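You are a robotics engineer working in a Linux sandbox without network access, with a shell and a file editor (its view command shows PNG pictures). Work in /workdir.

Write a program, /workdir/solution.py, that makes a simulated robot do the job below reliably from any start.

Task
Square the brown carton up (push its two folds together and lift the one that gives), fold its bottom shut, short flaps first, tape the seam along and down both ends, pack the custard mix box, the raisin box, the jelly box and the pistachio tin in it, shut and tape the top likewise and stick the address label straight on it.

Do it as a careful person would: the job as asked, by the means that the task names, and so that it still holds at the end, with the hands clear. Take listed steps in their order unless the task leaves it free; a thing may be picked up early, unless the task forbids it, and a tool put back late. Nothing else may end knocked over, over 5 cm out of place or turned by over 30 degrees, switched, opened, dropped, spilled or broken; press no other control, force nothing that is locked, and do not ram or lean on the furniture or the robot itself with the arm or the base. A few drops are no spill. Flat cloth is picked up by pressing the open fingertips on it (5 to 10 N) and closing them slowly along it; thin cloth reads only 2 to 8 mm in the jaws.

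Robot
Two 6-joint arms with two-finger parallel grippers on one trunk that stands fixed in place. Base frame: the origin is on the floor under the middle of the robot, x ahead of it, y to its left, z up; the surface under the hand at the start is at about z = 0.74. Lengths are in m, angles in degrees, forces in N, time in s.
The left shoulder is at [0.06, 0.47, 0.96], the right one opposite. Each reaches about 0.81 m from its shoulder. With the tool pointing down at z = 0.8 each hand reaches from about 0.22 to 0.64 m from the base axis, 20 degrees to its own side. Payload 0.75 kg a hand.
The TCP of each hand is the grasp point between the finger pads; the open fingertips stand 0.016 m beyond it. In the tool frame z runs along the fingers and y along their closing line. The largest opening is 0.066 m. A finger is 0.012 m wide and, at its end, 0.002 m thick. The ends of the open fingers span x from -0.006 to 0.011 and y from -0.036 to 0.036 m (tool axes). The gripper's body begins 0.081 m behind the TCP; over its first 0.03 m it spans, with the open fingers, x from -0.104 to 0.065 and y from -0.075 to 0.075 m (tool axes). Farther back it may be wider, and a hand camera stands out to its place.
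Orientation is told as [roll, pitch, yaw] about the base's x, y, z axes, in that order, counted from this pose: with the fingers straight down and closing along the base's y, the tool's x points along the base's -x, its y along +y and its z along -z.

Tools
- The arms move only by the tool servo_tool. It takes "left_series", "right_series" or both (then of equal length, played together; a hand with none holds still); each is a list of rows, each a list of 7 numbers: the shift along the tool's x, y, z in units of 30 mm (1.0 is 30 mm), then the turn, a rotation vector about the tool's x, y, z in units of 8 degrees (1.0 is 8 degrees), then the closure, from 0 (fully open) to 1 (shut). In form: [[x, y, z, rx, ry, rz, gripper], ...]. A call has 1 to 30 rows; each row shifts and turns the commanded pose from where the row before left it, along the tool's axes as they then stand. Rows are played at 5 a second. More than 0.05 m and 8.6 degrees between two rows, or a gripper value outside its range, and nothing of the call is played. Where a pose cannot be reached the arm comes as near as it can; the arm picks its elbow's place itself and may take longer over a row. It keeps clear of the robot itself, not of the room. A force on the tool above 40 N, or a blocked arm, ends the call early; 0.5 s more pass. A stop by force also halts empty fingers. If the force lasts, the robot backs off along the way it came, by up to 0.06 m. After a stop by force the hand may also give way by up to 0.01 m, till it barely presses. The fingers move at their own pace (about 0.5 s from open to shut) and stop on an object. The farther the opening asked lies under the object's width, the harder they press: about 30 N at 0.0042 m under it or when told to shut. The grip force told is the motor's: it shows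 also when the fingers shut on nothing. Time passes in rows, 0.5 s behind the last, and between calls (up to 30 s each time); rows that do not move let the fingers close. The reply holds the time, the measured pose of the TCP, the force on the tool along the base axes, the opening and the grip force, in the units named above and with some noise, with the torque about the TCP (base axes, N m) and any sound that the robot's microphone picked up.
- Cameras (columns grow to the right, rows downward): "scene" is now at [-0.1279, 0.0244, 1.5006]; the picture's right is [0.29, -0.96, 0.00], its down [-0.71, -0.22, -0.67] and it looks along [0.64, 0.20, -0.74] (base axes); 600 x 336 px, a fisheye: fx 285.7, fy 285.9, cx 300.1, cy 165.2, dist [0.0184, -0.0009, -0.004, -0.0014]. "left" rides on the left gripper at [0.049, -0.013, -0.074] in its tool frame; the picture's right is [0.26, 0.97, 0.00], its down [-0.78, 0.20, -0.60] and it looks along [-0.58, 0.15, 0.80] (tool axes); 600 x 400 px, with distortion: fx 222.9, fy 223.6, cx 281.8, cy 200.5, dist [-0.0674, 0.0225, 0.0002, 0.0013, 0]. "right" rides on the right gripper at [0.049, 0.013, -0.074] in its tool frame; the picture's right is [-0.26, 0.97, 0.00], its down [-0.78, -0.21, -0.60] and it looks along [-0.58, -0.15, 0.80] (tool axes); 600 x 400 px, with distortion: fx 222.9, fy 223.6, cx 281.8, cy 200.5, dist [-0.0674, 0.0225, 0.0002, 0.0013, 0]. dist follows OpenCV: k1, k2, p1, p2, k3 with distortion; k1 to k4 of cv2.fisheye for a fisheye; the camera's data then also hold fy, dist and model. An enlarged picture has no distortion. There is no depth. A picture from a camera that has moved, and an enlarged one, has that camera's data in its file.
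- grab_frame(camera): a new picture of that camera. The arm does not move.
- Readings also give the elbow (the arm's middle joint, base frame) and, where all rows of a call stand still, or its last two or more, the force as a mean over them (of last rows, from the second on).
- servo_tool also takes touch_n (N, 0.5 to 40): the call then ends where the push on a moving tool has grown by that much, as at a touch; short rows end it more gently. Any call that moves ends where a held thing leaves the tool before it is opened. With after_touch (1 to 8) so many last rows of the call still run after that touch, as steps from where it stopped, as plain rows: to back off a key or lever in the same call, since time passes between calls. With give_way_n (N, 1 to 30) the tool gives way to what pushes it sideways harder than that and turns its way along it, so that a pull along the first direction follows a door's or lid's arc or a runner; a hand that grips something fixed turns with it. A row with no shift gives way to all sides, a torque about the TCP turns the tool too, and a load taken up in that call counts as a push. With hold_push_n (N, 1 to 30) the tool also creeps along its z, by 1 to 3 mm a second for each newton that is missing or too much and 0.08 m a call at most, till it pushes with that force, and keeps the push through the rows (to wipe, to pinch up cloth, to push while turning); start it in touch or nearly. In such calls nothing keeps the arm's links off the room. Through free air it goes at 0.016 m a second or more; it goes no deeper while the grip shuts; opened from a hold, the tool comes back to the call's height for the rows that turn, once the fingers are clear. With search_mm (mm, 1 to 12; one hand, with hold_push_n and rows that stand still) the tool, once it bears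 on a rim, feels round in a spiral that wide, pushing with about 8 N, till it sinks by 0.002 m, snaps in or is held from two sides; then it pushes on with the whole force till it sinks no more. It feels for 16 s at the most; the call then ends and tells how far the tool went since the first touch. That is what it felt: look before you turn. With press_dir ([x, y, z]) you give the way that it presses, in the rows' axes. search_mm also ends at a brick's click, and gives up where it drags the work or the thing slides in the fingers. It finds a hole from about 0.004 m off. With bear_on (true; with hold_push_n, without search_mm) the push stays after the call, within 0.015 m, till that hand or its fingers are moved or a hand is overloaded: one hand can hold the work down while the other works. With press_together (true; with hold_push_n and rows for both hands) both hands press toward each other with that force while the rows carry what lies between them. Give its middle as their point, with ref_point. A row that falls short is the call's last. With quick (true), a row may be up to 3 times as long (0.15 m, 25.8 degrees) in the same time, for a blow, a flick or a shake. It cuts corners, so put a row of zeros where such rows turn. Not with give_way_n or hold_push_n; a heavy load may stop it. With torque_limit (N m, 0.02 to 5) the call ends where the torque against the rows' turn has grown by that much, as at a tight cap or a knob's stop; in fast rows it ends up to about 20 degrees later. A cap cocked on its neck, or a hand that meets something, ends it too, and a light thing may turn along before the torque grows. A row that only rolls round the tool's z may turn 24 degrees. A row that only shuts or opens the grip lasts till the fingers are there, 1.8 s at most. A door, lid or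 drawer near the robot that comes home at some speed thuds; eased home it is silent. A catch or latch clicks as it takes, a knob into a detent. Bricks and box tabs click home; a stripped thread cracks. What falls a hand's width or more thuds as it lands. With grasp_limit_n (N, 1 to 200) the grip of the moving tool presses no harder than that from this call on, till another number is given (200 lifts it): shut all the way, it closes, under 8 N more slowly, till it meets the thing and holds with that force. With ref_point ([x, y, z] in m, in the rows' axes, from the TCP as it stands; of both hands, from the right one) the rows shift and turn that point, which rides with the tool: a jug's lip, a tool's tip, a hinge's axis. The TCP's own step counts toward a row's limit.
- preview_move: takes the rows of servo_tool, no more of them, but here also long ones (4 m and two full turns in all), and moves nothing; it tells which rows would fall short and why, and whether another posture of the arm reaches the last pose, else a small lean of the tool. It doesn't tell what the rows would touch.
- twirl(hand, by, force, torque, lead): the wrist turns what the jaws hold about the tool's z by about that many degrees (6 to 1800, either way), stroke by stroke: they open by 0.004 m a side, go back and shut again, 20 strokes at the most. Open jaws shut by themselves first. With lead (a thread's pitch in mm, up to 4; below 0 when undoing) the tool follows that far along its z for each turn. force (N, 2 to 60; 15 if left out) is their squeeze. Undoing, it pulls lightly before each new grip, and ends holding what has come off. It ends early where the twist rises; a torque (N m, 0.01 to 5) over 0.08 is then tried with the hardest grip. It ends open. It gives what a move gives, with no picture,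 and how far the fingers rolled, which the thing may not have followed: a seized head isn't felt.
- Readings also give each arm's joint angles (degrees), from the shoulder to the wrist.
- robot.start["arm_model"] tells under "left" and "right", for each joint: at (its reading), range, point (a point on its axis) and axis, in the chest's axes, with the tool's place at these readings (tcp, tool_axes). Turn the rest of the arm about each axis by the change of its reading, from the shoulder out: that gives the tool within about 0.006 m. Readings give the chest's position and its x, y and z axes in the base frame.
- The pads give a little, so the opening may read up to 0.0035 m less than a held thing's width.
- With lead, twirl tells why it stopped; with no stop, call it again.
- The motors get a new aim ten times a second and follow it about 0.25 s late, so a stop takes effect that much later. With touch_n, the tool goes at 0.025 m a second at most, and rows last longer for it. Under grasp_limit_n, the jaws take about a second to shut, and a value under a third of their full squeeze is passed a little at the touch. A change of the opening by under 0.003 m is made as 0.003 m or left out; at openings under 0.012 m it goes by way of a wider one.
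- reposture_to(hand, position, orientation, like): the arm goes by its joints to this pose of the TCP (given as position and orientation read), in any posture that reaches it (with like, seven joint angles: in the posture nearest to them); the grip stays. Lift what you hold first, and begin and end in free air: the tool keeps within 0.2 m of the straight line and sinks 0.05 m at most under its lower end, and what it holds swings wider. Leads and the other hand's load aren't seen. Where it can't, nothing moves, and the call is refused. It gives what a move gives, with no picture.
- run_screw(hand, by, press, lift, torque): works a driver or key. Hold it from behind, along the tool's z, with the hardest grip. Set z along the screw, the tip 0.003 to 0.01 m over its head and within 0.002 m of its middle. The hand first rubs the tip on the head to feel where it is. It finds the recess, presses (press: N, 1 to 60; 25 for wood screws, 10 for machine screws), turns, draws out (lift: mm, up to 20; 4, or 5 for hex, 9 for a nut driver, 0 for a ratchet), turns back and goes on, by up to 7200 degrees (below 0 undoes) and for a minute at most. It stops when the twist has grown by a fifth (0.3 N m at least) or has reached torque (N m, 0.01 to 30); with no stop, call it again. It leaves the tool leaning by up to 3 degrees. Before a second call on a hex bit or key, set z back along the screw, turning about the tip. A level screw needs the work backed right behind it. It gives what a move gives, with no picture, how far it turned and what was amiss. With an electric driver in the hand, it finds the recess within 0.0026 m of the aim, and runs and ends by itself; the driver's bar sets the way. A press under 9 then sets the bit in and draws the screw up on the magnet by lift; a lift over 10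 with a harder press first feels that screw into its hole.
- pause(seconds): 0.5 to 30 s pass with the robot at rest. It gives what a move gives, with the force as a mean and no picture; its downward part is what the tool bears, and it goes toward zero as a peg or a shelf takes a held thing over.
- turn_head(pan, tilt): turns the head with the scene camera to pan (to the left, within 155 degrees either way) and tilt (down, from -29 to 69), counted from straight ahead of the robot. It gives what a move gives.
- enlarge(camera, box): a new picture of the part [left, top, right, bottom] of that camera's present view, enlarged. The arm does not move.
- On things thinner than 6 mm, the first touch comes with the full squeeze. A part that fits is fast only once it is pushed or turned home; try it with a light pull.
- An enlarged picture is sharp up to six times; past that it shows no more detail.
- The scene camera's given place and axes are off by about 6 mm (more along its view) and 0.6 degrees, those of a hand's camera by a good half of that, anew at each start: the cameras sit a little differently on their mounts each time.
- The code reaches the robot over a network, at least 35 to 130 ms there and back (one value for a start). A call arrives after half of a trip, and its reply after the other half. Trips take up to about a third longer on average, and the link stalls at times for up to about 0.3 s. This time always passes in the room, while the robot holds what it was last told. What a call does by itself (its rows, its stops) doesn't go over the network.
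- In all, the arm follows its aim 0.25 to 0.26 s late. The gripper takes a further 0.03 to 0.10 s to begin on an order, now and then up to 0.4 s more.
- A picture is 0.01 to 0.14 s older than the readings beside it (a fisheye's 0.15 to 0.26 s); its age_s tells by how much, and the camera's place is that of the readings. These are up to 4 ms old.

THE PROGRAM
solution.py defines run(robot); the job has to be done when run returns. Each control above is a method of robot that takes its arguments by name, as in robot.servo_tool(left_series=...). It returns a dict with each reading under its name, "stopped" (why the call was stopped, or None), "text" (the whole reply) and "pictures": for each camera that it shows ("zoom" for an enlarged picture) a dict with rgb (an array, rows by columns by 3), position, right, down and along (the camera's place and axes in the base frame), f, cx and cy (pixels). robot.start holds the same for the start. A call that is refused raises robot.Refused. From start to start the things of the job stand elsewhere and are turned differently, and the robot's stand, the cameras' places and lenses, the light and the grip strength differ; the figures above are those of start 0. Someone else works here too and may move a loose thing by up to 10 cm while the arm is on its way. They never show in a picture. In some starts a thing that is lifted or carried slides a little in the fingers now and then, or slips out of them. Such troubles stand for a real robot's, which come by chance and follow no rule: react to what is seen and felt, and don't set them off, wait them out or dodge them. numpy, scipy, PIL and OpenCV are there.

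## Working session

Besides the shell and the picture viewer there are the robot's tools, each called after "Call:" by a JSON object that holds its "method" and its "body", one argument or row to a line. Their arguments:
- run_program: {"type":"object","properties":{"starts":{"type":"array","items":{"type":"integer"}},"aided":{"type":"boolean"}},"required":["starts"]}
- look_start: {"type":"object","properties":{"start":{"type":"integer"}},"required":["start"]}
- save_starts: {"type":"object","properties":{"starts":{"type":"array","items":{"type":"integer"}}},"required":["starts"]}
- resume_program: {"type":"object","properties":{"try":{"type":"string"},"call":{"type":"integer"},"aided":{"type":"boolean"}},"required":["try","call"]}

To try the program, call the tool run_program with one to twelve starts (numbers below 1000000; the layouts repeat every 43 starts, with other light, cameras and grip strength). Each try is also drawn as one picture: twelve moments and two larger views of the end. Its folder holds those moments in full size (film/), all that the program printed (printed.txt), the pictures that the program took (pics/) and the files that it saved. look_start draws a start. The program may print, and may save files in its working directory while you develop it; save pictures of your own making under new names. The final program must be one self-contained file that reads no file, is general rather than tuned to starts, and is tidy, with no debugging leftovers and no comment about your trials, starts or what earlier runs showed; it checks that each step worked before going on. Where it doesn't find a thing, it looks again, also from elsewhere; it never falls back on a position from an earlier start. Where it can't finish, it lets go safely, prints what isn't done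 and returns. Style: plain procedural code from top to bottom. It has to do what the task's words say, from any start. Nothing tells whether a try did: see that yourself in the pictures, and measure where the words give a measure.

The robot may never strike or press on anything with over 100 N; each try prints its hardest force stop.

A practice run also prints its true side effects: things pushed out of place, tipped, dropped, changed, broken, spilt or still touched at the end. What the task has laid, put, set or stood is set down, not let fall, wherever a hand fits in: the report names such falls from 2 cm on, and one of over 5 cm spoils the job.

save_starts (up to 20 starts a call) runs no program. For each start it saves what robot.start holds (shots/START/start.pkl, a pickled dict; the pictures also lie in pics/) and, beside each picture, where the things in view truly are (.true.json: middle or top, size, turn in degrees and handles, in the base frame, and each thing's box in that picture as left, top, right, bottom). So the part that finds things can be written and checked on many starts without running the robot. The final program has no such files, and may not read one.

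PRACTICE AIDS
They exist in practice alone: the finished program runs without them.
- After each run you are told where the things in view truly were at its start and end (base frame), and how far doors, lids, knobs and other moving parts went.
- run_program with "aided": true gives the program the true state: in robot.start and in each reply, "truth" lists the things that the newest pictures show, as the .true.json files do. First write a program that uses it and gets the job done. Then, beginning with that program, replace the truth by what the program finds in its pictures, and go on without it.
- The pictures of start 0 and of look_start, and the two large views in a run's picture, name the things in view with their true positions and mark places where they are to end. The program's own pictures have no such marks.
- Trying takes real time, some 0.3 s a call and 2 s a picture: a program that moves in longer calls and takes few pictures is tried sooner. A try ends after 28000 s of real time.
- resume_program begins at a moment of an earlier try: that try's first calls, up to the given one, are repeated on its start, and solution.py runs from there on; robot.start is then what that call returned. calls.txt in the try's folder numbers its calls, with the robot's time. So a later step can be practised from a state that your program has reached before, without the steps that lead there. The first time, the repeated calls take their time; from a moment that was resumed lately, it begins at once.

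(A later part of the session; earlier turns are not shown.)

```bash
cd /workdir && cat s/40_tape.py
```

```text
# ---------------------------------------------------------------- taping
# The gun's axes: x from the handle to the roller, z along the roll's axle.

ROLLER, GUN_GRIP = vec(0.1415, -0.0505, 0), vec(-0.04, -0.017, -0.019)
GUN_HAND = leaning(-X, 4, X)
GUN_WAY = vec(0.38, -0.47, TABLE + 0.3)
GUN_OUTLINE = np.array([(x, y, z) for x, y in ((0.15, -0.06), (0.08, 0.04), (0.03, 0.062), (-0.153, -0.03))
                        for z in (-0.029, 0.029)])


def held_gun(numbers):
    """The gun's middle and axes in the tool's axes, from how it has turned and slid in the fingers."""
    axes = GUN_HAND.T @ Rotation.from_rotvec(np.radians(numbers[:3])).as_matrix()
    return -axes @ (GUN_GRIP + numbers[3:]), axes


def gun_grip(place):
    middle, axes = vec(place[0], place[1], TABLE + 0.029), rot(Z, place[2])
    tips = middle + axes @ GUN_GRIP
    for skew in (0, 3, -3, 6, -6, 9, -9, 12, -12):
        hand = rot(Z, skew) @ axes @ GUN_HAND
        postures = [solve('right', (tips + Z * up, hand)) for up in (0, 0.1, 0.2)]
        if all(allowed(q) and abs(q[5] - postures[0][5]) < 90 and abs(q[5]) < 167 for q in postures):
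            return tips, hand
    raise RuntimeError('the tape gun lies out of reach')


def on_gun_way(tips, axes):
    """The pose half way between the gun's place and the carton, with the wrist rolled as at the gun's place."""
    return GUN_WAY, rot(Z, -heading(tips - shoulder('right'))) @ axes


def take_gun():
    """Lifts the gun in a light grip, so that its nose sinks till the handle lies against the hand."""
    place = state['places']['tape gun'] if state['gun_home'] is None else find_thing('tape gun')
    arms['right']['grip'] = 0.0
    for _ in range(6):
        tips, axes = gun_grip(place)
        swing(right=(tips + Z * 0.11, axes), wait=3)
        near = sight('right', lying_gun, place, (0.01, 0.01, 5), 0.06, place[2] + np.arange(-30, 31, 6))
        if near is None:
            park('right')
            place = find_thing('tape gun', place)
            continue
        place, before = near, tips
        tips, axes = gun_grip(place)
        if np.linalg.norm(tips - before) > 0.02 or abs(solve('right', (tips, axes))[5] - arms['right']['joints'][5]) > 30:
            continue
        move(right=(tips + Z * 0.05, axes), speed=0.015)
        settle('right')
        if lies_at([grab('right')], lying_gun(place)) and approach('right', (tips, axes)):
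            jaws(right=1, grasp_limit_n=14)
            brief(f'gun {read_gap("right")} {state["reply"]["right_finger_force"]}')
            if 0.016 < read_gap('right') < 0.028:
                state['gun_home'] = place if state['gun_home'] is None else state['gun_home']
                hold_gun(vec(0, 47, 0, 0, 0, 0))
                move(right=(tips + Z * 0.02, axes), speed=0.005)
                move(right=(tips + Z * 0.155, axes), speed=0.015)
                jaws(right=1, grasp_limit_n=200)
                brief(f'gun {read_gap("right")} {state["reply"]["right_finger_force"]}')
                move(right=[(tips + Z * 0.2, axes), on_gun_way(tips, axes)], speed=0.02)
                return
            jaws(right=0)
        move(right=shifted('right', Z * 0.08), speed=0.015)
    raise RuntimeError('the tape gun cannot be picked up')


def hold_gun(numbers):
    middle, axes = held_gun(numbers)
    state['gun'] = numbers
    arms['right'].update(holds='tape gun', point=middle + axes @ ROLLER, load=middle + GUN_OUTLINE @ axes.T)


def measure_gun():
    """Sees how the gun sits in the fingers."""
    tips, hand = read_pose('right')

    def shape_at(numbers):
        middle, axes = held_gun(numbers)
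        return gun_shape(tips + hand @ middle, hand @ axes)

    pictures = [close_up(grab('scene'), shape_at(state['gun'])), grab('right')]
    spread = (2, 8, 2, 0.006, 0.001, 0.004)
    numbers, share, count = max((measure(pictures, shape_at, state['gun'] + vec(0, more, 0, 0, 0, 0), spread)
                                 for more in (-10, 0, 10)), key=lambda found: found[2])
    for p in pictures: seen(p, shape_at, numbers, share, count)
    if share < 0.35 or not 35 < numbers[1] < 60:
        raise RuntimeError('the tape gun does not sit right in the hand')
    hold_gun(numbers)


def gun_at(box, u, z, lean):
    """The hand's pose with the roller over the seam and the handle leaning along it."""
    down = -Z * cos(lean) - box['along'] * sin(lean)
    axle = np.cross(Z, box['along'])
    axes = np.column_stack([down, np.cross(axle, down), axle]) @ held_gun(state['gun'])[1].T
    return box_point(box, u, 0, z) - axes @ arms['right']['point'], axes


def roller_place(box):
    """Where the roller is: along the seam, across it and over the rim."""
    tips, axes = read_pose('right')
    offset = tips + axes @ arms['right']['point'] - box_point(box, 0, 0, 0)
    return vec(offset @ box['along'], offset @ np.cross(box['along'], Z), offset[2])


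def roll(box, u, z, lean, push=np.zeros(3), speed=0.006):
    """Leads the roller there, steering it back to the seam, and gives the sounds that were heard."""
    state['heard'] = ''
    tips, axes = gun_at(box, u, z, lean)
    move(right=(tips + np.cross(box['along'], Z) * state['steer'], axes), speed=speed, free=False, push={'right': push})
    state['steer'] = np.clip(state['steer'] - 0.5 * roller_place(box)[1], -0.01, 0.01)
    gun_note(f'{u} {z} {state["heard"]} {ints(roller_place(box)*1000)} g{read_gap("right")*1000:.1f}')
    return state['heard']


def lay_along(box, *stages):
    """Rolls over the top, by (place, lean). Where no tape comes off the roll, it goes back and presses harder."""
    for (start, first_lean), (end, lean) in zip(stages, stages[1:]):
        for force in (12, 16, 20):
            if 'rip' in roll(box, end, 0.015, lean, box['along'] * (end < 0) - Z * force):
                break
            roll(box, end, 0.022, lean)
            roll(box, start, 0.022, first_lean)
            roll(box, start, 0.015, first_lean, -Z * (force + 4))
        else:
            raise RuntimeError('the tape does not stick to the seam')


def hold_corner(box):
    """The left hand makes way for the gun and presses on the far left corner instead."""
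    way = rot(Z, -47) @ box['along']

    def corner(z, out=0.0):
        return box_point(box, 0.06, 0.06, z) + way * out, leaning(way, 62, way)

    back_off('left', 0.018)
    arms['left']['grip'] = 0.8
    move(left=[corner(0.03, 0.03), corner(0.015)], speed=0.015)
    move(left=corner(0.004), speed=0.005, free=False, push={'left': -Z * 12})


def back_off(hand, distance):
    """Takes the load off the fingertips and draws them back."""
    move(**{hand: arms[hand]['aim']}, free=False)
    move(**{hand: shifted(hand, unit(Z * 0.5 - arms[hand]['aim'][1][:, 2]) * distance)}, speed=0.006, free=False)


def press_wall(box, end, z, lean, force, speed=0.004):
    """Presses the roller on an end wall; less hard where the grip is weak, or the gun would twist out of it."""
    strength = np.clip((state['reply']['right_finger_force'] - 7) / 20, 0.65, 1)
    return roll(box, 0.122 * end, z, lean, -box['along'] * end * force * strength, speed)


def dab(box, end, z, lean, force):
    """Presses the roller anew on an end wall, which sticks the tape better than rolling does."""
    return roll(box, 0.124 * end, z, lean) + press_wall(box, end, z, lean, force)


def lay_on_end(box, end, heights, lean):
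    """Rolls over an end wall from height to height, again and harder while too little tape comes off the roll."""
    heard = ''
    for force, enough in ((8, 2), (10, 1), (12, 1)):
        for z in heights:
            if z != heights[0]:
                heard += press_wall(box, end, z, lean, 6, 0.006)
            heard += dab(box, end, z, lean, force)
        if heard.count('rip') >= enough:
            return heard
    raise RuntimeError('the tape does not stick to the end of the carton')


def tape_right_end(box):
    along = box['along']
    swing(right=gun_at(box, -0.21, 0.03, -20), turn=8, wait=3)
    measure_gun()
    gun_note('hang')
    move(right=gun_at(box, -0.14, -0.044, -55), speed=0.02)
    settle('right')
    state['steer'] = 0.0
    lay_on_end(box, -1, (-0.044, -0.022, 0), -55)
    for u, z, lean, push in ((-0.118, 0.016, -38, along * 4), (-0.1, 0.026, -20, along),
                             (-0.096, 0.024, -10, along), (-0.096, 0.015, -5, along * 2 - Z * 11)):
        roll(box, u, z, lean, push)
    lay_along(box, (-0.096, -5), (-0.062, 0), (-0.03, 0))


def tape_left_end(box):
    lay_along(box, (-0.03, 0), (0.01, 10), (0.045, 15), (0.08, 22))
    for u, z, lean, force in ((0.092, 0.015, 35, 7), (0.106, 0.012, 52, 4), (0.122, 0, 62, 2)):
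        roll(box, u, z, lean, -Z * force)
    for top in (-0.008, -0.014, -0.02, -0.026):
        roll(box, 0.126, top, 69)
        if roller_place(box)[2] < -0.005:
            break
    heard = lay_on_end(box, 1, (top, top - 0.017, top - 0.034), 69)
    for lean, force in ((56, 6), (46, 6), (41, 7), (36, 8), (31, 9), (36, 11), (26, 11)):
        if 'snap' not in heard:
            heard = dab(box, 1, top - 0.04, lean, force) if force > 7 else press_wall(box, 1, top - 0.038, lean, force)
    if 'snap' not in heard:
        raise RuntimeError('the tape is not cut')
    roll(box, 0.145, top - 0.034, 42)
    move(right=[gun_at(box, 0.16, 0.04, 25), gun_at(box, 0.1, 0.1, 0), gun_at(box, -0.2, 0.1, -10)], speed=0.02)


def put_gun_back():
    """Sets the gun's nose on the table and lowers the handle."""
    tips, axes = gun_grip(state['gun_home'])
    forward = unit(axes[:, 0] * vec(1, 1, 0))
    nose = vec(*(tips + forward * 0.19)[:2], TABLE)

    def lowered(angle, up=0.0):
        return nose + rot(np.cross(Z, forward), angle) @ (tips - nose) + Z * up, axes

    swing(right=on_gun_way(tips, axes), turn=8)
    move(right=lowered(50, 0.03))
    move(right=[lowered(angle) for angle in (50, 40, 30, 20, 10, 0)], speed=0.01, free=False)
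    release('right')
    state['places']['tape gun'], state['gun_home'] = state['gun_home'], None
    move(right=shifted('right', Z * 0.13))


def covered(picture, points, across):
    """Whether tape, which is deeper in colour than the card beside it, lies on both sides of these points."""
    beside, on = (np.array([sample(picture['saturation'], project(picture, points + across * v)) for v in (-far, far)])
                  for far in (0.055, 0.006))
    print('  tape', np.round(np.nanmedian(beside), 2), np.round(on.min(0), 1))
    return (on > 1.18 * np.nanmedian(beside)).mean() > 0.85


def is_taped(box):
    """Looks along the seam and at the left end with the head, and at the right end with the right hand."""
    across = np.cross(box['along'], Z)
    seam = np.linspace(box_point(box, -0.1, 0, SHUT), box_point(box, 0.1, 0, SHUT), 14)
    left, right = (np.linspace(box_point(box, u, 0, -0.004), box_point(box, u, 0, -0.028), 5) for u in (0.108, -0.108))
    picture = close_up(grab('scene'), box['shape'])
    arms['right']['grip'] = 0.0
    swing(right=looking_at('right', right[-1] - Z * 0.05, unit(Z * 1.3 - box['along']), 0.3, box['along']), wait=3)
    seen_from_right = grab('right')
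    park('right')
    return covered(picture, seam, across) & covered(picture, left, across) & covered(seen_from_right, right, across)
```

```bash
cd /workdir && cat s/25_survey.py s/50_pack.py
```

```text
# ---------------------------------------------------------------- the things and the first survey
# A place on the table is (x, y, heading).

GOODS = {'custard mix box': ('yellow', (0.095, 0.052, 0.042)), 'pistachio tin': ('green', (0.055, 0.055, 0.043)),
         'jelly box': ('red', (0.078, 0.05, 0.028)), 'raisin box': ('purple', (0.072, 0.046, 0.03))}
BOARD = TABLE + 0.01
PARKED = {'left': (vec(0.33, 0.5, 1.0), DOWN), 'right': (vec(0.3, -0.64, 1.0), DOWN)}


def park(*hands):
    swing(**{hand: PARKED[hand] for hand in hands})


def frame_at(place, height=TABLE):
    """Middle and lengthwise direction of a thing at that place."""
    return vec(place[0], place[1], height), vec(cos(place[2]), sin(place[2]), 0)


def goods_size(name):
    """Length, width and height of a thing as it lies."""
    return vec(*GOODS[name][1])[[0, 2, 1] if name in state['on_side'] else [0, 1, 2]]


def goods_shape(name, place, foot):
    colour, size = GOODS[name][0], goods_size(name)
    top, along = frame_at(place, foot + size[2])
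    lit = size - vec(0.0008, 0.0008, 0.002)
    return [(colour, drum(top, Z, lit[0] / 2 - 0.001, lit[2] - 0.001) if 'tin' in name else block(top, along, lit))]


def flat_shape(place):
    """The place is the middle between the two folds of the flat carton, and its heading points to the left one.

    A fourth number tells by what angle the tube has risen.
    """
    middle, along = frame_at(place)
    angle = place[3] if len(place) > 3 else 2
    back, up = 0.15 * cos(angle), 0.15 * sin(angle)
    panels = [(0.13, (-0.03, 0.004), (0.179, 0.004)), (0.127, (0.18 - back, 0.005 + up), (0.179, 0.005)),
              (0.13, (-0.032 - back, 0.006 + up), (0.18 - back, 0.007 + up)), (0.127, (-0.03, 0.002), (-0.032 - back, 0.002 + up))]
    return [('brown', np.array([middle + along * u + np.cross(along, Z) * v + Z * z for u, z in ends for v in (-half, half)]))
            for half, *ends in panels[:len(place)]]


def gun_shape(middle, axes):
    x, y, z = axes.T
    handle = np.array([middle + x * a + y * b + z * c
                       for a in (-0.1525, -0.0255) for b in (-0.0273, -0.0066) for c in (-0.014, 0.016)])
    return [('orange', drum(middle + x * 0.0364 + y * 0.0096 + z * 0.027, z, 0.0525, 0.0485)), ('red', handle)]


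def lying_gun(place):
    return gun_shape(vec(place[0], place[1], TABLE + 0.029), rot(Z, place[2]))


def survey_poses(hand, targets, count):
    """Poses that look at the targets from postures as unlike each other as may be."""
    options = []
    for target in targets:
        for bearing in range(0, 360, 45):
            for rise in (45, 72):
                for roll in range(20, 360, 60):
                    pose = looking_at(hand, target, rot(Z, bearing) @ (X * cos(rise) + Z * sin(rise)), 0.28, rot(Z, roll) @ X)
                    q = solve(hand, pose)
                    if (allowed(q) and 28 < q[4] < 112 and 40 < q[2] < 135 and np.abs(q[[3, 5]]).max() < 130
                            and 0.22 < pose[0][0] < 0.52 and clears(hand, q)):
                        options.append((q * (2, 2, 2, 1, 1, 0.6), pose))
    chosen = [min(options, key=lambda option: option[0][3] ** 2 + option[0][5] ** 2)]
    while len(chosen) < count:
        chosen.append(max(options, key=lambda option: min(np.linalg.norm(option[0] - q) for q, _ in chosen)))
    return [pose for _, pose in sorted(chosen, key=lambda option: option[0][5])]


def shape_of(name, place):
    if name in GOODS:
        return goods_shape(name, place, BOARD)
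    return flat_shape(place) if name == 'carton' else lying_gun(place)


def find_thing(name, near=None):
    """Place of a thing as it lies at the start, sought near its last place or over its part of the table."""
    region, reach, headings = {'carton': ((0.4, -0.15, 90), 0.3, range(0, 180, 6)),
                               'tape gun': ((0.45, -0.52, 0), 0.3, range(0, 360, 10))
                               }.get(name, ((0.38, 0.2, 0), 0.33, range(0, 180, 10)))
    guess, reach = (vec(*region), reach) if near is None else (near, 0.13)
    return find(name, lambda place: shape_of(name, place), guess, reach=reach, headings=headings)


def calibrate(pictures, places):
    """Finds how the joints and the cameras stand off their readings, and with that the places of the things."""
    def unpack(numbers):
        return (dict(zip(HANDS, numbers[:12].reshape(2, 6))), dict(zip(HANDS + ('scene',), numbers[12:30].reshape(3, 6))),
                dict(zip(places, numbers[30:].reshape(-1, 3))))

    def scene(numbers):
        offsets, mounts, spots = unpack(numbers)
        shape = [solid for name, place in spots.items() for solid in shape_of(name, place)]
        return [(placed(p, mounts[p['camera']], offsets.get(p['camera'])), shape) for p in pictures]

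    guess = np.concatenate([np.zeros(30)] + list(places.values()))
    spread = ([0.4, 0.4, 0.4, 1, 1.5, 3.5] * 2 + ([0.002] * 3 + [0.3] * 3) * 2 + [0.005] * 3 + [0.5] * 3
              + [0.01, 0.01, 5] * len(places))
    numbers, share, _ = fit(scene, guess, spread, (0.025, 0.02, 0.012, 0.008, 0.005, 0.004))
    return unpack(numbers), share


def table_edge():
    """How far ahead the table begins."""
    picture, depths = grab('scene'), np.arange(0.4, 0.2, -0.002)
    grid = np.stack(np.meshgrid(depths, np.arange(-0.5, 0.3, 0.01), [TABLE], indexing='ij'), -1)[:, :, 0]
    bright = np.nanpercentile(sample(picture['pale'], project(picture, grid)), 80, axis=1) > 0.65
    return depths[np.cumprod(bright).sum() - 1]


def off_edge(place):
    """The place, moved ahead along the left arm's reach where the table stands far off."""
    return np.append(place[:2] + vec(1, 0.7) * np.clip(state['edge'] - 0.255, 0, 0.07), place[2:])


def survey():
    """Finds the things, and looks at them with both hands to learn where the hands truly are."""
    park(*HANDS)
    turn_head(-4, 52)
    state['edge'] = table_edge()
    print('edge', state['edge'])
    places = {name: find_thing(name) for name in (*GOODS, 'carton', 'tape gun')}
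    for _ in range(3):
        goods = vec(*np.mean([places[name][:2] for name in GOODS], 0), BOARD + 0.02)
        carton, gun = frame_at(places['carton'])[0], frame_at(places['tape gun'], TABLE + 0.03)[0]
        pictures = []
        for hand, targets in (('left', [goods, (goods + carton) / 2]), ('right', [carton, gun, (goods + carton) / 2])):
            for pose in survey_poses(hand, targets, 7):
                swing(**{hand: pose}, wait=3)
                pictures.append(grab(hand))
            park(hand)
        whole = grab('scene')
        pictures += [enlarge(whole, goods, 0.19), enlarge(whole, carton, 0.24), enlarge(whole, gun, 0.19)]
        moved = [name for name in places if not lies_at(pictures[-3:], shape_of(name, places[name]))]
        places.update({name: find_thing(name, places[name]) for name in moved})
        if moved:
            continue
        (offsets, mounts, spots), share = calibrate(pictures, places)
        print('CAL', share, offsets, mounts)
        if share > 0.55:
            state.update(mounts=mounts, places=spots, goods={name: np.append(spots[name], BOARD) for name in GOODS})
            for hand in HANDS:
                arms[hand].update(offset=offsets[hand], joints=arms[hand]['joints'] + offsets[hand])
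                arms[hand]['aim'] = chain(hand, arms[hand]['joints'])[0]
            return
    raise RuntimeError('the pictures of the hands and the head do not agree')


def lies_at(pictures, shape, least=0.35):
    """Whether the pictures show the shape where it is thought to be."""
    shift, share, count = measure(pictures, lambda shift: [(colour, corners + vec(*shift, 0)) for colour, corners in shape],
                                  (0, 0), (0.005, 0.005), (0.006, 0.004))
    print('  lies', np.round(shift * 1000, 1), round(share, 2), count)
    return share > least and count > 10 and np.linalg.norm(shift) < 0.004
# ---------------------------------------------------------------- packing

HANDOVER = vec(0.29, -0.035, 0, TABLE)
FLOOR = TABLE + 0.008


def hits_carton(pose):
    """Whether a hand in this pose would be in the way of the open carton's walls or flaps."""
    box = state['box']
    points = pose[0] + np.vstack([OUTLINE, OUTLINE * (0.5, 0.5, 1)]) @ pose[1].T - box_point(box, 0, 0, 0)
    u, v, z = np.abs(points @ box['along']), np.abs(points @ np.cross(box['along'], Z)), points[:, 2]
    return ((u < 0.109) & (v < 0.078 + 0.45 * np.maximum(z, 0)) & (z < FLAP + 0.005)).any()


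def roomiest(hand, poses):
    """Of several poses, one beside the carton that leaves the joints most room."""
    def room(pose):
        joints = solve(hand, pose)
        if not allowed(joints):
            return -999
        return min((joints - JOINT_LOW).min(), (JOINT_HIGH - joints).min(), 40) - abs(joints[5]) / 100 - 50 * hits_carton(pose)
    return max(poses, key=room)


def goods_grip(name, numbers, side, lean):
    """The hand over a thing at (x, y, heading, foot), with its camera towards that side."""
    return frame_at(numbers, numbers[3] + goods_size(name)[2] - 0.016)[0], leaning(-side, lean, side)


def draw_clear(name, numbers):
    """Draws a thing away from the carton with a fingertip on its top, and gives where it should be then."""
    def tips(numbers, up=0.0):
        return in_reach('left', frame_at(numbers, top + up)[0], leaning(along, 42, along))

    along, top = state['box']['along'], numbers[3] + goods_size(name)[2]
    goal = np.append(off_edge(HANDOVER)[:2], numbers[2:])
    park('right')
    arms['left']['grip'] = 1.0
    swing(left=tips(goal, 0.12))
    move(left=tips(numbers, 0.02), speed=0.015)
    for stage in (numbers, goal):
        move(left=tips(stage), speed=0.006, free=False, push={'left': -Z * 5})
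        brief('drag ' + str(TR[name]['centre']))
    move(left=tips(goal, 0.08), speed=0.015)
    park('left')
    return goal


def take_goods(hand, name, numbers, lean):
    """Looks, picks the thing up and lifts it a little."""
    def shape_at(numbers):
        return goods_shape(name, numbers, numbers[3])

    def grip(numbers):
        along = frame_at(numbers)[1]
        sides = (X, -X, Y, -Y)[:2 if lean else 4] if 'tin' in name else (along, -along)
        return roomiest(hand, [goods_grip(name, numbers, side, lean) for side in sides])

    def look_again(numbers):
        state['goods'][name] = find(name, shape_at, numbers, (0.01, 0.01, 5, 0.0001), headings=headings)
        return state['goods'][name]

    spread, headings = (0.01, 0.01, 5, 0.005), range(0, 180, 10)
    for _ in range(7):
        place, axes = grip(numbers)
        if hits_carton((place, axes)):
            numbers = look_again(draw_clear(name, numbers))
            continue
        arms[hand]['grip'] = 0.0
        swing(**{hand: (place + Z * 0.07, axes)}, wait=3)
        near = sight(hand, shape_at, numbers, spread, 0.06, headings)
        if near is None:
            park(hand)
            numbers = look_again(numbers)
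            continue
        numbers, before = near, place
        place, axes = grip(numbers)
        turned = np.linalg.norm(rotvec(axes.T @ arms[hand]['aim'][1]))
        if np.linalg.norm(place - before) > 0.02 or turned > 25 or hits_carton((place, axes)):
            continue
        move(**{hand: (place + Z * 0.028, axes)}, speed=0.015)
        settle(hand)
        if lies_at([grab(hand)], shape_at(numbers)) and approach(hand, (place, axes)):
            jaws(**{hand: 1}, grasp_limit_n=10)
            brief(f'take {name} {read_gap(hand)}')
            place, axes = read_pose(hand)
            held = (shape_at(numbers)[0][1] - place) @ axes
            if abs(read_gap(hand) - goods_size(name)[1]) < 0.006:
                arms[hand].update(holds=name, load=held)
                move(**{hand: shifted(hand, Z * 0.03)}, speed=0.01)
                return
            release(hand)
        move(**{hand: shifted(hand, Z * 0.07)}, speed=0.015)
    raise RuntimeError(f'the {name} cannot be picked up')


def set_down(hand, pose, height):
    """Lowers what the hand holds from that height till it stands, lets go and rises again."""
    place, axes = pose
    swing(**{hand: (place + Z * height, axes)})
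    settle(hand)
    brief(f'over {read_gap(hand)}')
    for _ in range(2):
        if approach(hand, (place + Z * 0.012, axes)):
            move(**{hand: (place - Z * 0.001, axes)}, speed=0.004, free=False)
            break
        brief('touched')
        if read_pose(hand)[0][2] < place[2] + 0.025:
            move(**{hand: shifted(hand, -Z * 0.008)}, speed=0.004, free=False)
            break
    else:
        raise RuntimeError(f"the {arms[hand]['holds']} has not come down in its place")
    brief('down')
    release(hand)
    move(**{hand: (place + Z * height, axes)}, speed=0.015)


def hand_over(hand, name):
    """Sets the thing down where both hands reach it."""
    place, lean = off_edge(HANDOVER), 10 * (hand == 'right')
    set_down(hand, roomiest(hand, [goods_grip(name, place, side, lean) for side in (X, -X)]), 0.06)
    state['goods'][name] = place
    park(hand)


def is_packed(box, name, foot):
    """Looks into the carton with the right hand."""
    arms['right']['grip'] = 0.0
    swing(right=looking_at('right', box_point(box, 0, 0, -0.05), Z, 0.3, -box['along']), wait=3)
    score, place = search(grab('right'), lambda place: goods_shape(name, place, FLOOR + foot), box['centre'], 0.09, range(0, 180, 15))[0]
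    print('packed?', name, round(score, 2), place)
    park('right')
    return score > 0.3


def find_dropped(name):
    """Seeks a thing that has slipped out of the fingers; it may have landed on its side."""
    def shape_at(numbers):
        return goods_shape(name, numbers, numbers[3])

    def fits(on_side):
        state['on_side'] = on_side
        return match('scene', shape_at, state['goods'][name], spread, 0.2, headings)[1] + 0.1 * (name not in on_side)

    spread, headings = (0.01, 0.01, 5, 0.0001), range(0, 180, 10)
    if 'tin' not in name:
        state['on_side'] = max(state['on_side'] - {name}, state['on_side'] | {name}, key=fits)
    state['goods'][name] = find(name, shape_at, state['goods'][name], spread, 0.2, headings)


def pack(name):
    """Puts the thing into that end of the carton which is less full."""
    box = bring_to(BENCH)
    end = min(state['stacks'], key=state['stacks'].get)
    foot = state['stacks'][end]
    if name not in state['dropped'] or not is_packed(box, name, foot):
        if name in state['dropped']:
            find_dropped(name)
            state['dropped'].remove(name)
        if state['goods'][name][1] > off_edge(HANDOVER)[1] + 0.035:
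            take_goods('left', name, state['goods'][name], 0)
            hand_over('left', name)
        take_goods('right', name, state['goods'][name], 10)
        inside = vec(*box_point(box, 0.046 * end, 0, 0)[:2], 0, FLOOR + foot)
        set_down('right', goods_grip(name, inside, box['along'] * end, 10), 0.21 - foot)
        if not is_packed(box, name, foot):
            state['dropped'].add(name)
            raise RuntimeError(f'the {name} is not seen in the carton')
    state['stacks'][end] += goods_size(name)[2]
    print(inbox(name))
```

```bash
cd /workdir && cat s/30_carton.py
```

```text
# ---------------------------------------------------------------- the carton

LENGTH, WIDTH, WALL, FLAP = 0.21, 0.15, 0.106, 0.075
BOTTOM_UP, UPRIGHT, SHUT = WALL + FLAP, WALL + 0.001, 0.003


def carton_shape(numbers, rim, lying=False):
    """The numbers are the place, the shear and the inward angles of the left, right, far and near upper flap.

    A lying carton has its rim towards the robot, and its place is under the middle of that rim.
    """
    middle, along = frame_at(numbers)
    ahead = np.cross(along, Z)
    foot, across, up = (middle + ahead * rim + Z * 0.078, Z, -ahead) if lying else (middle, ahead, Z)
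    across = across * cos(numbers[3]) + along * sin(numbers[3])
    shape = [np.array([foot + along * u + across * v + up * w
                       for u in (-0.108, 0.108) for v in (-0.0775, 0.0775) for w in (0.002, rim)])]
    for angle, out, half, side, span, length in zip(
            numbers[4:], (along, -along, across, -across), (0.107, 0.107, 0.077, 0.077),
            (across, across, along, along), (0.0715, 0.0715, 0.103, 0.103), (0.073, 0.073, 0.079, 0.079)):
        shape.append(np.array([foot + up * rim + out * half + side * span * s + (up * cos(angle) - out * sin(angle)) * r
                               for s in (-1, 1) for r in (0, length)]))
    return [('brown', corners) for corners in shape]


def find_carton(*guesses):
    """The carton, as the best fitting guess of (place, rim, flaps, lying); `flaps` is empty when it is shut."""
    def model(place, rim, flaps, lying):
        return (lambda numbers: carton_shape(numbers, rim + SHUT * (len(flaps) == 0), lying), vec(*place, 0, *flaps),
                [0.01, 0.01, 5, 10 if lying and rim == BOTTOM_UP else 3] + [10] * len(flaps))

    best = guesses[0]
    if len(guesses) > 1:
        best = max(guesses, key=lambda guess: match('scene', *model(*guess), 0.13, guess[0][2] + TURNS)[1])
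    (shape_at, guess, spread), (_, rim, flaps, lying) = model(*best), best
    numbers = find('carton', shape_at, guess, spread, least=0.58)
    centre, along = frame_at(numbers)
    state['heap'] = (centre, 0.2, 0.16) if lying else (centre, 0.17, rim + FLAP * bool(len(flaps)))
    state['guesses'] = [(numbers[:3], rim, numbers[4:], lying)]
    state['box'] = {'centre': centre, 'along': along, 'rim': rim, 'place': numbers[:3], 'shear': numbers[3],
                    'flaps': numbers[4:], 'open': (numbers[6:] < 45).any(), 'lying': lying, 'shape': shape_at(numbers)}
    return state['box']


def expect(place, rim, flaps=(0, 0, 0, 0), lying=False):
    """Notes how the next deed should leave the carton."""
    state['guesses'].append((place, rim, flaps, lying))


def find_again():
    """The carton, as it was last seen or as it is expected."""
    return find_carton(*state['guesses'])


def check_unmoved(what, shape):
    if not lies_at([close_up(grab('scene'), shape)], shape):
        raise RuntimeError(f'the {what} is no longer where it was')


def leaning(towards, degrees, x):
    """Tool axes with the fingers down and the hand leaning towards a level direction."""
    return tool_axes(-Z * cos(degrees) - towards * sin(degrees), x)


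def find_flat(near):
    """Place of the flat carton, with its heading pointing away from the printed wall."""
    place = find_thing('carton', near)
    picture = close_up(grab('scene'), flat_shape(place))
    middle, along = frame_at(place, TABLE + 0.008)
    u, v = np.meshgrid(np.arange(0.05, 0.15, 0.001), np.arange(-0.035, 0.035, 0.001))
    walls = [sample(picture['value'], project(picture, middle + side * along * u[..., None] + np.cross(along, Z) * v[..., None]))
             for side in (-1, 1)]
    ink = [np.nanmean(np.abs(np.diff(np.log(wall + 0.02)))) for wall in walls]
    print('ink', np.round(ink, 4))
    place = place + vec(0, 0, 180 * (ink[1] > ink[0]))
    return measure([picture], flat_shape, place, (0.01, 0.01, 5))[0]


def carry_flat(place, goal):
    """Takes the flat carton between the fingertips, by two opposite edges, and slides it towards the goal."""
    turn = wrap(goal[2] - place[2])
    quarters = np.round((90 - np.clip(turn / 2, -40, 40) - place[2]) / 90)
    first, half = wrap(place[2] + 90 * quarters), 0.13 if quarters % 2 else 0.18
    turn = np.clip(first + turn, 42, 138) - first
    shift = np.append(goal[:2] - place[:2], turn)
    at_thin_fold = {0: 'left', 2: 'right'}.get(quarters % 4)
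    aside = np.clip(0.27 - place[0] + half * abs(cos(first)) + 0.03, 0, 0.07)

    def hands(share, out=0.0, up=0.0, force=0.0):
        middle, across = frame_at(vec(*place[:2], first) + shift * share, TABLE + up)
        ahead = np.cross(across, Z)
        poses = {hand: in_reach(hand, middle + ahead * aside + across * SIDE[hand] * (half + 0.002 + out)
                                + Z * (0.002 if hand == at_thin_fold else 0.005), tool_axes(-Z, -ahead)) for hand in HANDS}
        return dict(poses, push={hand: -across * SIDE[hand] * force - Z * 2.5 * (hand == at_thin_fold and up == 0) for hand in HANDS})

    arms['left']['grip'] = arms['right']['grip'] = 1.0
    swing(**hands(0, 0.012, 0.12))
    move(**hands(0, 0.012, 0.025), speed=0.02)
    settle(*HANDS)
    if lies_at([close_up(grab('scene'), flat_shape(place))], flat_shape(place)):
        move(**hands(0, 0.012), speed=0.008, free=False)
        for share in np.linspace(0, 1, 2 + int(abs(turn) / 15)):
            move(**hands(share, force=6), speed=0.008, turn=3, free=False)
            brief(f'carry {share:.1f} {T("back wall")["centre"]} {T("inside")["yaw"]}')
            if np.linalg.norm(read_pose('left')[0] - read_pose('right')[0]) < 2 * half - 0.008:
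                break
        move(**hands(share, 0.012), speed=0.006, free=False)
    move(shifted('left', Z * 0.14), shifted('right', Z * 0.14), speed=0.02)


def goods_edge():
    return min(shape_of(name, state['places'][name])[0][1][:, 1].min() for name in GOODS)


def fold_travel(place):
    """How far the left fold has to go to the right while the carton rises, to leave the left hand room."""
    middle, along = frame_at(place)
    return np.clip((middle + along * 0.18)[1] - min(-0.04, goods_edge() - 0.175), 0.03, 0.125)


def room_at(place):
    """The least gap that the flat carton and the hands at its folds would have at that place."""
    middle, along = frame_at(place)
    solids = [corners[::len(corners) // 16 + 1] for name in (*GOODS, 'tape gun') for _, corners in shape_of(name, state['places'][name])]
    points = np.vstack([np.linspace(corners[:, None], corners[None], 5).reshape(-1, 3) for corners in solids]) - middle
    u, v = points @ along, np.abs(points @ np.cross(along, Z))
    gaps = [np.maximum(np.abs(u - centre) - length, v - width).min() for centre, length, width in ((-0.04, 0.29, 0.03), (0.01, 0.2, 0.14))]
    foot = middle + along * (0.18 - fold_travel(place))
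    return min(*gaps, 0.712 - np.linalg.norm((foot - shoulder('left'))[:2]))


def lay_ready():
    """Brings the flat carton to where both hands can work on it. Gives its place."""
    goal = max((vec(x, y, angle) for x in np.arange(0.36, 0.42, 0.01) for y in np.arange(-0.26, -0.04, 0.01) for angle in range(81, 104, 4)),
               key=lambda place: min(room_at(place), 0.018) - np.abs(place - (0.395, -0.12, 93)) @ (0.03, 0.01, 0.0002))
    place = state['places']['carton']
    for _ in range(7):
        place = find_flat(place)
        print('flat', place, room_at(place), 'goal', goal, room_at(goal))
        if (np.abs(wrap(place - goal)) < (0.025, 0.04, 11)).all() and room_at(place) > min(room_at(goal), 0.014) - 0.009:
            return place
        carry_flat(place, goal)
        park(*HANDS)
        place = goal
    raise RuntimeError('the flat carton cannot be brought into place')


def at_folds(place, angle, force=0.0, share=0.0, left_tilt=22, right_tilt=35, level=0.009, out=0.0, up=0.0):
    """The hands at the folds of the tube that has risen by that angle; the right fold lies between the parted fingers."""
    middle, along = frame_at(place)
    ahead = np.cross(along, Z)
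    foot = middle + along * (0.18 - fold_travel(place) * share)
    rise = (Z * sin(angle) - along * cos(angle)) * np.interp(angle, (30, 55), (0, 0.008))
    fold = foot - along * (LENGTH + WIDTH * cos(angle)) + Z * (np.interp(angle, (9, 45), (level, 0.006)) + WIDTH * sin(angle))
    parted = (along * cos(right_tilt) + Z * sin(right_tilt)) * 0.012
    return {'left': in_reach('left', foot + rise + along * (0.002 + out) + Z * (0.001 + up), leaning(along, left_tilt, -ahead)),
            'right': (fold + parted - along * out + Z * up, leaning(-along, right_tilt, -ahead)),
            'push': {'left': -along * min(force, 15) - Z * (2 + 0.17 * force) * (angle < 25 and up == 0),
                     'right': unit(foot - fold) * force}}


def squeeze(place, angle, force, *details, **more):
    """Pushes the folds together, and gives how far apart the hands are then."""
    move(**at_folds(place, angle, force, *details, **more), speed=0.008 if angle else 0.004, free=False)
    span = np.linalg.norm(read_pose('left')[0] - read_pose('right')[0])
    LAST.clear(); brief(f'sq {angle} {force} w={wall()} span={span*1000:.0f}/{np.linalg.norm(arms["left"]["aim"][0] - arms["right"]["aim"][0])*1000:.0f}')
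    if angle < 50 and force > 5 and span < np.linalg.norm(arms['left']['aim'][0] - arms['right']['aim'][0]) - 0.014:
        raise RuntimeError('a fingertip has slipped off its fold')
    return span


def lift_fold(place):
    """Pushes the folds of the flat carton together and lifts the right one, harder and at other heights till it gives."""
    along = frame_at(place)[1]
    for level, force in ((0.008, 20), (0.01, 22), (0.007, 24)):
        move(**at_folds(place, 0, level=level, out=0.011), speed=0.008, free=False)
        squeeze(place, 0, 3, level=level)
        flat = squeeze(place, 0, force, level=level)
        squeeze(place, 9, force, level=level)
        squeeze(place, 20, force - 3, level=level)
        if squeeze(place, 30, 12, 0, 22, 40, level) < flat - 0.003:
            return
        move(shifted('left', along * 0.012), shifted('right', -along * 0.03), speed=0.008, free=False)
    raise RuntimeError('the fold does not give')


def square_up(place):
    """Raises the tube between the two hands and bends it past square, so that it stays."""
    middle, along = frame_at(place)
    ahead, corner = np.cross(along, Z), middle + along * (0.18 - fold_travel(place) - LENGTH) + Z * 0.004
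    risen = place[3] if len(place) > 3 else 0

    def lean_on(angle, force):
        tips = corner + WIDTH * (Z * sin(angle) - along * cos(angle)) + (along * cos(15) + Z * sin(15)) * 0.012
        move(right=(tips, leaning(-along, 15, -ahead)), speed=0.01, push={'right': unit(along * 0.2 - Z) * force}, free=False)
        brief(f'lean {angle} w={wall()}')

    arms['left']['grip'], arms['right']['grip'] = 1.0, 0.7
    swing(**at_folds(place, risen, out=0.011, up=0.15))
    move(**at_folds(place, risen, out=0.011, up=0.018))
    check_unmoved('carton', flat_shape(place))
    if risen:
        move(**at_folds(place, risen - 3, out=0.011), speed=0.008, free=False)
        squeeze(place, risen - 3, 3, 0, 22, 40)
    else:
        lift_fold(place)
    for stage in ((30, 6, 0, 22, 40), (45, 6, 0.1, 22, 45), (54, 4, 0.45, 24, 48), (62, 4, 0.75, 30, 50), (75, 3, 0.95, 44, 50),
                  (90, 3, 1, 46, 40), (96, 3, 1, 46, 30)):
        if stage[0] > (risen or 30):
            squeeze(place, *stage)
    lean_on(98, 14)
    move(left=[shifted('left', along * 0.06 + Z * 0.08),
               in_reach('left', corner + along * 0.41 + Z * 0.25, leaning(along, 22, -ahead))], speed=0.02)
    for angle, force in ((110, 10), (122, 6), (134, 5)):
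        lean_on(angle, force)
    pause(10)
    for angle in (120, 105, 97):
        lean_on(angle, 1)
    move(right=shifted('right', Z * 0.03), speed=0.008)
    move(right=shifted('right', Z * 0.1))


def stand_up(box, goal):
    """Takes the open carton by the long flap that ends up on the far side, and stands it at the goal."""
    along, ahead = box['along'], np.cross(box['along'], Z)
    turn = wrap(goal[2] - box['place'][2])
    middle, goal_along = frame_at(goal)
    last_edge = middle - np.cross(goal_along, Z) * WIDTH / 2
    if box['lying']:
        first_edge = box['centre'] + along * WIDTH / 2 * sin(box['shear']) + ahead * box['rim']
        stages = [(angle, 1 - cos(angle), min(1, angle / 60), lift)
                  for angle, lift in zip(range(0, 91, 10), (0, 0, 0.005, 0.01, 0.012, 0.012, 0.012, 0.012, 0.01, 0.006))]
    else:
        first_edge = box['centre'] - ahead * WIDTH / 2
        stages = [(90, 0, 0, 0), (90, 0, 0, 0.006), (90, 1, 1, 0.006)]

    def grasp(angle, shifted_by, turned_by, lift, back=0.0):
        side = rot(Z, turn * turned_by) @ along
        tube = rot(side, angle) @ np.column_stack([np.cross(side, Z), side, Z])
        hinge = first_edge + (last_edge - first_edge) * shifted_by + tube @ vec(-box['rim'], 0, WIDTH + 0.005)
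        fingers = rot(side, max(18, angle + 2)) @ np.cross(side, Z)
        return hinge + Z * lift - fingers * (0.019 + back), tool_axes(fingers, -side)

    arms['right']['grip'] = 0.0
    swing(right=grasp(*stages[0][:3], 0.1 * box['lying'], 0.095))
    move(right=grasp(*stages[0], 0.095), speed=0.02)
    check_unmoved('carton', box['shape'])
    move(right=grasp(*stages[0]), speed=0.015)
    pinch_card('right')
    move(right=[grasp(*stage) for stage in stages[1:]], speed=0.015, turn=5)
    move(right=grasp(90, 1, 1, -0.002), speed=0.004, free=False)
    jaws(right=0)
    move(right=shifted('right', Z * 0.09), speed=0.02)


def pinch_card(hand):
    jaws(**{hand: 1}, grasp_limit_n=200)
    brief(f'pinch {read_gap(hand)}')
    if not 0.0012 < read_gap(hand) < 0.006:
        raise RuntimeError('the fingers have missed the flap')


def box_point(box, u, v, z):
    """A point by its place along the seam, across it and over the rim."""
    return box['centre'] + box['along'] * u + np.cross(box['along'], Z) * v + Z * (box['rim'] + z)


def gap_offset(box):
    """How far the gap between the short flaps lies to the left of the right hand, seen by the edge of the flap under it."""
    picture, lengths, widths = grab('right'), np.arange(-0.04, 0, 0.0005), np.arange(-0.035, -0.015, 0.002)
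    points = read_pose('right')[0] + box['along'] * lengths[:, None, None] + np.cross(box['along'], Z) * widths[:, None]
    card = sample(np.log(picture['value'] + 0.03) + likeness(picture, 'brown'), project(picture, points)).mean(1)
    fall = -5 * ndimage.gaussian_filter1d(card, 2, order=1, mode='nearest')
    print('  gap', round(lengths[fall.argmax()] * 1000 + 31, 1), round(fall.max(), 2))
    if not fall.max() > 0.4:
        raise RuntimeError('the right short flap has slipped from under the finger')
    return lengths[fall.argmax()] + 0.031


def fold_short_flaps(box):
    """Folds both short flaps in at once, and leaves the open right hand on the two of them."""
    along = box['along']
    ahead = np.cross(along, Z)
    aside = rot(Z, 4) @ along

    def left(angle, radius, v=0.0, out=0.0):
        u = LENGTH / 2 + 0.005 * cos(angle) - radius * sin(angle) + out
        return box_point(box, u, v, radius * cos(angle) - 0.002), leaning(aside, 55, -aside)

    def right(angle, v=0.0, out=0.0, radius=0.064):
        u = 0.033 - LENGTH / 2 - 0.003 * cos(angle) + (radius + 0.003) * sin(angle) - out
        return box_point(box, u, v, radius * cos(angle) - 0.002), tool_axes(-Z, -ahead)

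    arms['left']['grip'], arms['right']['grip'] = 1.0, 0.0
    swing(left(0, 0.13, out=0.03), right(0, out=0.025, radius=0.13))
    check_unmoved('carton', box['shape'])
    move(left(0, 0.06, out=0.02), right(0, out=0.02), speed=0.015)
    settle(*HANDS)
    for left_angle, radius, right_angle, v in ((0, 0.06, 0, 0), (20, 0.06, 20, 0), (45, 0.056, 40, 0), (70, 0.05, 55, 0.015),
                                               (97, 0.045, 70, 0.03), (97, 0.045, 94, 0.03)):
        force = 3.0 * (left_angle > 0)
        move(left(left_angle, radius, -v), right(right_angle, v), speed=0.006, free=False,
             push={'left': (-along * cos(left_angle) - Z * sin(left_angle)) * force * 1.2,
                   'right': (along * cos(right_angle) - Z * sin(right_angle)) * force})
        brief(f'{left_angle} {fl(box)}')
    for _ in range(5):
        offset = gap_offset(box)
        if offset < 0.0015:
            break
        move(right=shifted('right', along * max(0.002, offset - 0.001)), speed=0.004, free=False, push={'right': -Z * 3})
    else:
        raise RuntimeError('the fingers do not reach from one short flap to the other')
    move(left=[shifted('left', along * 0.01 + Z * 0.03), shifted('left', along * 0.09 + Z * 0.06)], speed=0.015)
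    brief(fl(box))


def fold_long_flaps(box):
    """Turns the near flap over the short ones, folds the far one and leaves the open right hand on the seam."""
    along = box['along']
    ahead = np.cross(along, Z)

    def pinch(angle, back=0.0):
        up = Z * cos(angle) + ahead * sin(angle)
        fingers = -up * cos(75) - along * sin(75)
        return box_point(box, 0.064, -WIDTH / 2 - 0.002, 0) + up * 0.046 - fingers * back, tool_axes(fingers, -up)

    def astride(z):
        return box_point(box, -0.005, 0, z), leaning(-along, 15, along)

    def far(angle, radius, lean, out=0.0):
        tip = box_point(box, -0.005, WIDTH / 2 + 0.004 - radius * sin(angle) + out, radius * cos(angle) + 0.002 * sin(angle))
        return tip - (ahead * cos(lean) - Z * sin(lean)) * 0.033, rot(along, lean) @ astride(0)[1]

    arms['left']['grip'] = 0.0
    far_open, near_open = box['flaps'][2:]
    swing(left=pinch(near_open, 0.08), flipped=['left'])
    settle('left')
    move(left=pinch(near_open), speed=0.015)
    pinch_card('left')
    for first, last in ((near_open, 36), (36, 56)):
        move(left=[pinch(angle) for angle in np.linspace(first, last, 5)], turn=4, free=False)
        brief(f'near {last} {fl(box)}')
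        if np.linalg.norm(read_pose('left')[0] - arms['left']['aim'][0]) > 0.0095:
            raise RuntimeError('a short flap is in the way of the long one')
    move(right=[shifted('right', Z * 0.11), far(far_open, 0.1, 0, 0.02), far(far_open, 0.06, 15, 0.02)], speed=0.02)
    brief(fl(box))
    for angle, radius, lean in ((far_open, 0.06, 15), (far_open / 2 + 8, 0.06, 15), (15, 0.062, 15), (30, 0.062, 15), (42, 0.062, 15), (52, 0.057, 8)):
        force = (-ahead * cos(angle) - Z * sin(angle)) * 6.2 * (angle > far_open)
        move(arms['left']['aim'], far(angle, radius, lean), speed=0.006, free=False,
             push={'left': -force * vec(1, 1, 0) - Z * 6, 'right': force - Z * 2 * (angle > 10)})
        LAST.clear(); brief(f'{angle} {fl(box)}')
    move(arms['left']['aim'], astride(0.034), speed=0.006, free=False, push={'right': -Z * 8 - ahead * 3, 'left': ahead * 2})
    LAST.clear(); brief(fl(box))
    jaws(left=0.65)
    move(left=pinch(52, 0.1), speed=0.015)
    brief(fl(box))
    move(right=astride(0.002), speed=0.006, free=False, push={'right': -Z * 16})
    brief(fl(box))


def take_over_seam(box):
    """The open left hand holds both long flaps down, and the right one lets go."""
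    def astride(z, out=0.0):
        return box_point(box, 0.07 + out, 0, z), leaning(box['along'], 42, box['along'])

    arms['left']['grip'] = 0.0
    swing(left=astride(0.06, 0.06))
    move(left=astride(0.02), speed=0.02)
    move(left=astride(0.003), speed=0.006, free=False, push={'left': -Z * 14})
    arms['left']['holds'] = 'flaps'
    move(right=shifted('right', Z * 0.01), speed=0.005, free=False)
    move(right=shifted('right', Z * 0.06 - box['along'] * 0.04), speed=0.02)


def slide(box, goal):
    """Slides the standing carton between the open hands, each astride one of two opposite corners."""
    turn = wrap(goal[2] - box['place'][2])
    height = box['rim'] - 0.035

    def hands(share, out=0.0, up=0.0, force=0.0):
        along = rot(Z, turn * share) @ box['along']
        middle = box['centre'] + (frame_at(goal)[0] - box['centre']) * share + Z * (height + up)
        corner = along * 0.11 + np.cross(along, Z) * 0.077
        way = rot(Z, -45) @ along
        tips = corner + way * (out - 0.033)
        return {'left': in_reach('left', middle + tips + along * up, leaning(way, 55, way)),
                'right': in_reach('right', middle - tips, leaning(-way, 17, -way)),
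                'push': {'left': -unit(corner) * force, 'right': unit(corner) * force}}

    arms['left']['grip'] = arms['right']['grip'] = 0.0
    swing(**hands(0, 0.045, 0.07))
    check_unmoved('carton', box['shape'])
    move(**hands(0, 0.045), speed=0.02)
    move(**hands(0, force=3), speed=0.008, free=False)
    for share in (0.25, 0.5, 0.75, 1):
        move(**hands(share, force=3), speed=0.01, turn=3, free=False, wait=int(share))
        brief(fl(box))
    move(**hands(1, 0.045), speed=0.012, free=False)
    move(**hands(1, 0.045, 0.07))


def tip_over(box):
    """Lays the carton on its far wall: the left hand presses its foot down, the right one leads its near top edge."""
    along = box['along']
    ahead = np.cross(along, Z)
    foot = box['centre'] + ahead * 0.077

    def astride(angle, back=0.0):
        skew = 30 + angle * 0.38
        tips = ahead * (0.033 * cos(skew) - 0.154) + Z * (0.185 - 0.033 * sin(skew)) - along * 0.015
        lean = rot(along, angle - skew)
        return in_reach('right', foot + rot(along, angle) @ tips + lean @ Z * (0.002 + back), lean @ leaning(-along, 50, along))

    def press(angle, up=0.0):
        tip = along * 0.025 - ahead * 0.018 + Z * (0.185 + up)
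        return in_reach('left', foot + rot(along, angle) @ tip, leaning(along, 45, along))

    arms['left']['grip'], arms['right']['grip'] = 0.85, 0.0
    swing(press(0, 0.05), astride(0, 0.07))
    check_unmoved('carton', box['shape'])
    move(press(0, 0.015), astride(0, 0.01), speed=0.01)
    move(left=press(0), speed=0.005, free=False, push={'left': -Z * 6})
    for angle in (6, 12, 18, 24):
        move(press(angle), astride(angle), speed=0.006, free=False, wait=0,
             push={'left': rot(along, angle) @ -Z * (6 - angle / 8)})
    move(left=[press(24, 0.03), shifted('left', along * 0.15 + Z * 0.08 - ahead * 0.06)], speed=0.02)
    for angle in range(30, 91, 10):
        move(right=astride(angle), speed=0.01, turn=4, free=False, wait=0)
    move(right=in_reach('right', *shifted('right', Z * 0.05 + ahead * 0.01)), speed=0.01)
    move(right=shifted('right', Z * 0.04 - ahead * 0.12))


def spread_flaps(box):
    """Bends both long flaps outwards, so that a hand fits between them."""
    along = box['along']
    ahead = np.cross(along, Z)

    def hands(angle, inside=0.0, up=0.0, force=0.0):
        v, z = WIDTH / 2 - 0.004 + 0.06 * sin(angle) - inside, 0.06 * cos(angle) + 0.003 * sin(angle) + up
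        return {'left': (box_point(box, 0.066 + up, v, z), leaning(along, 43, along)),
                'right': (box_point(box, 0.06, -v, z), leaning(-along, 20, along)),
                'push': {hand: (ahead * SIDE[hand] * cos(angle) - Z * sin(angle)) * force for hand in HANDS}}

    arms['left']['grip'] = arms['right']['grip'] = 1.0
    swing(**hands(0, 0.02, 0.06))
    check_unmoved('carton', box['shape'])
    move(**hands(0, 0.02), speed=0.015)
    for angle in (0, 20, 40, 58):
        move(**hands(angle, force=3 * (angle > 0)), speed=0.008, free=False)
        brief(f'{angle} {fl(box)}')
    pause(8)
    move(**hands(25, 0.02), speed=0.01, free=False)
    move(**hands(25, 0.02, 0.08))
    brief(fl(box))
```

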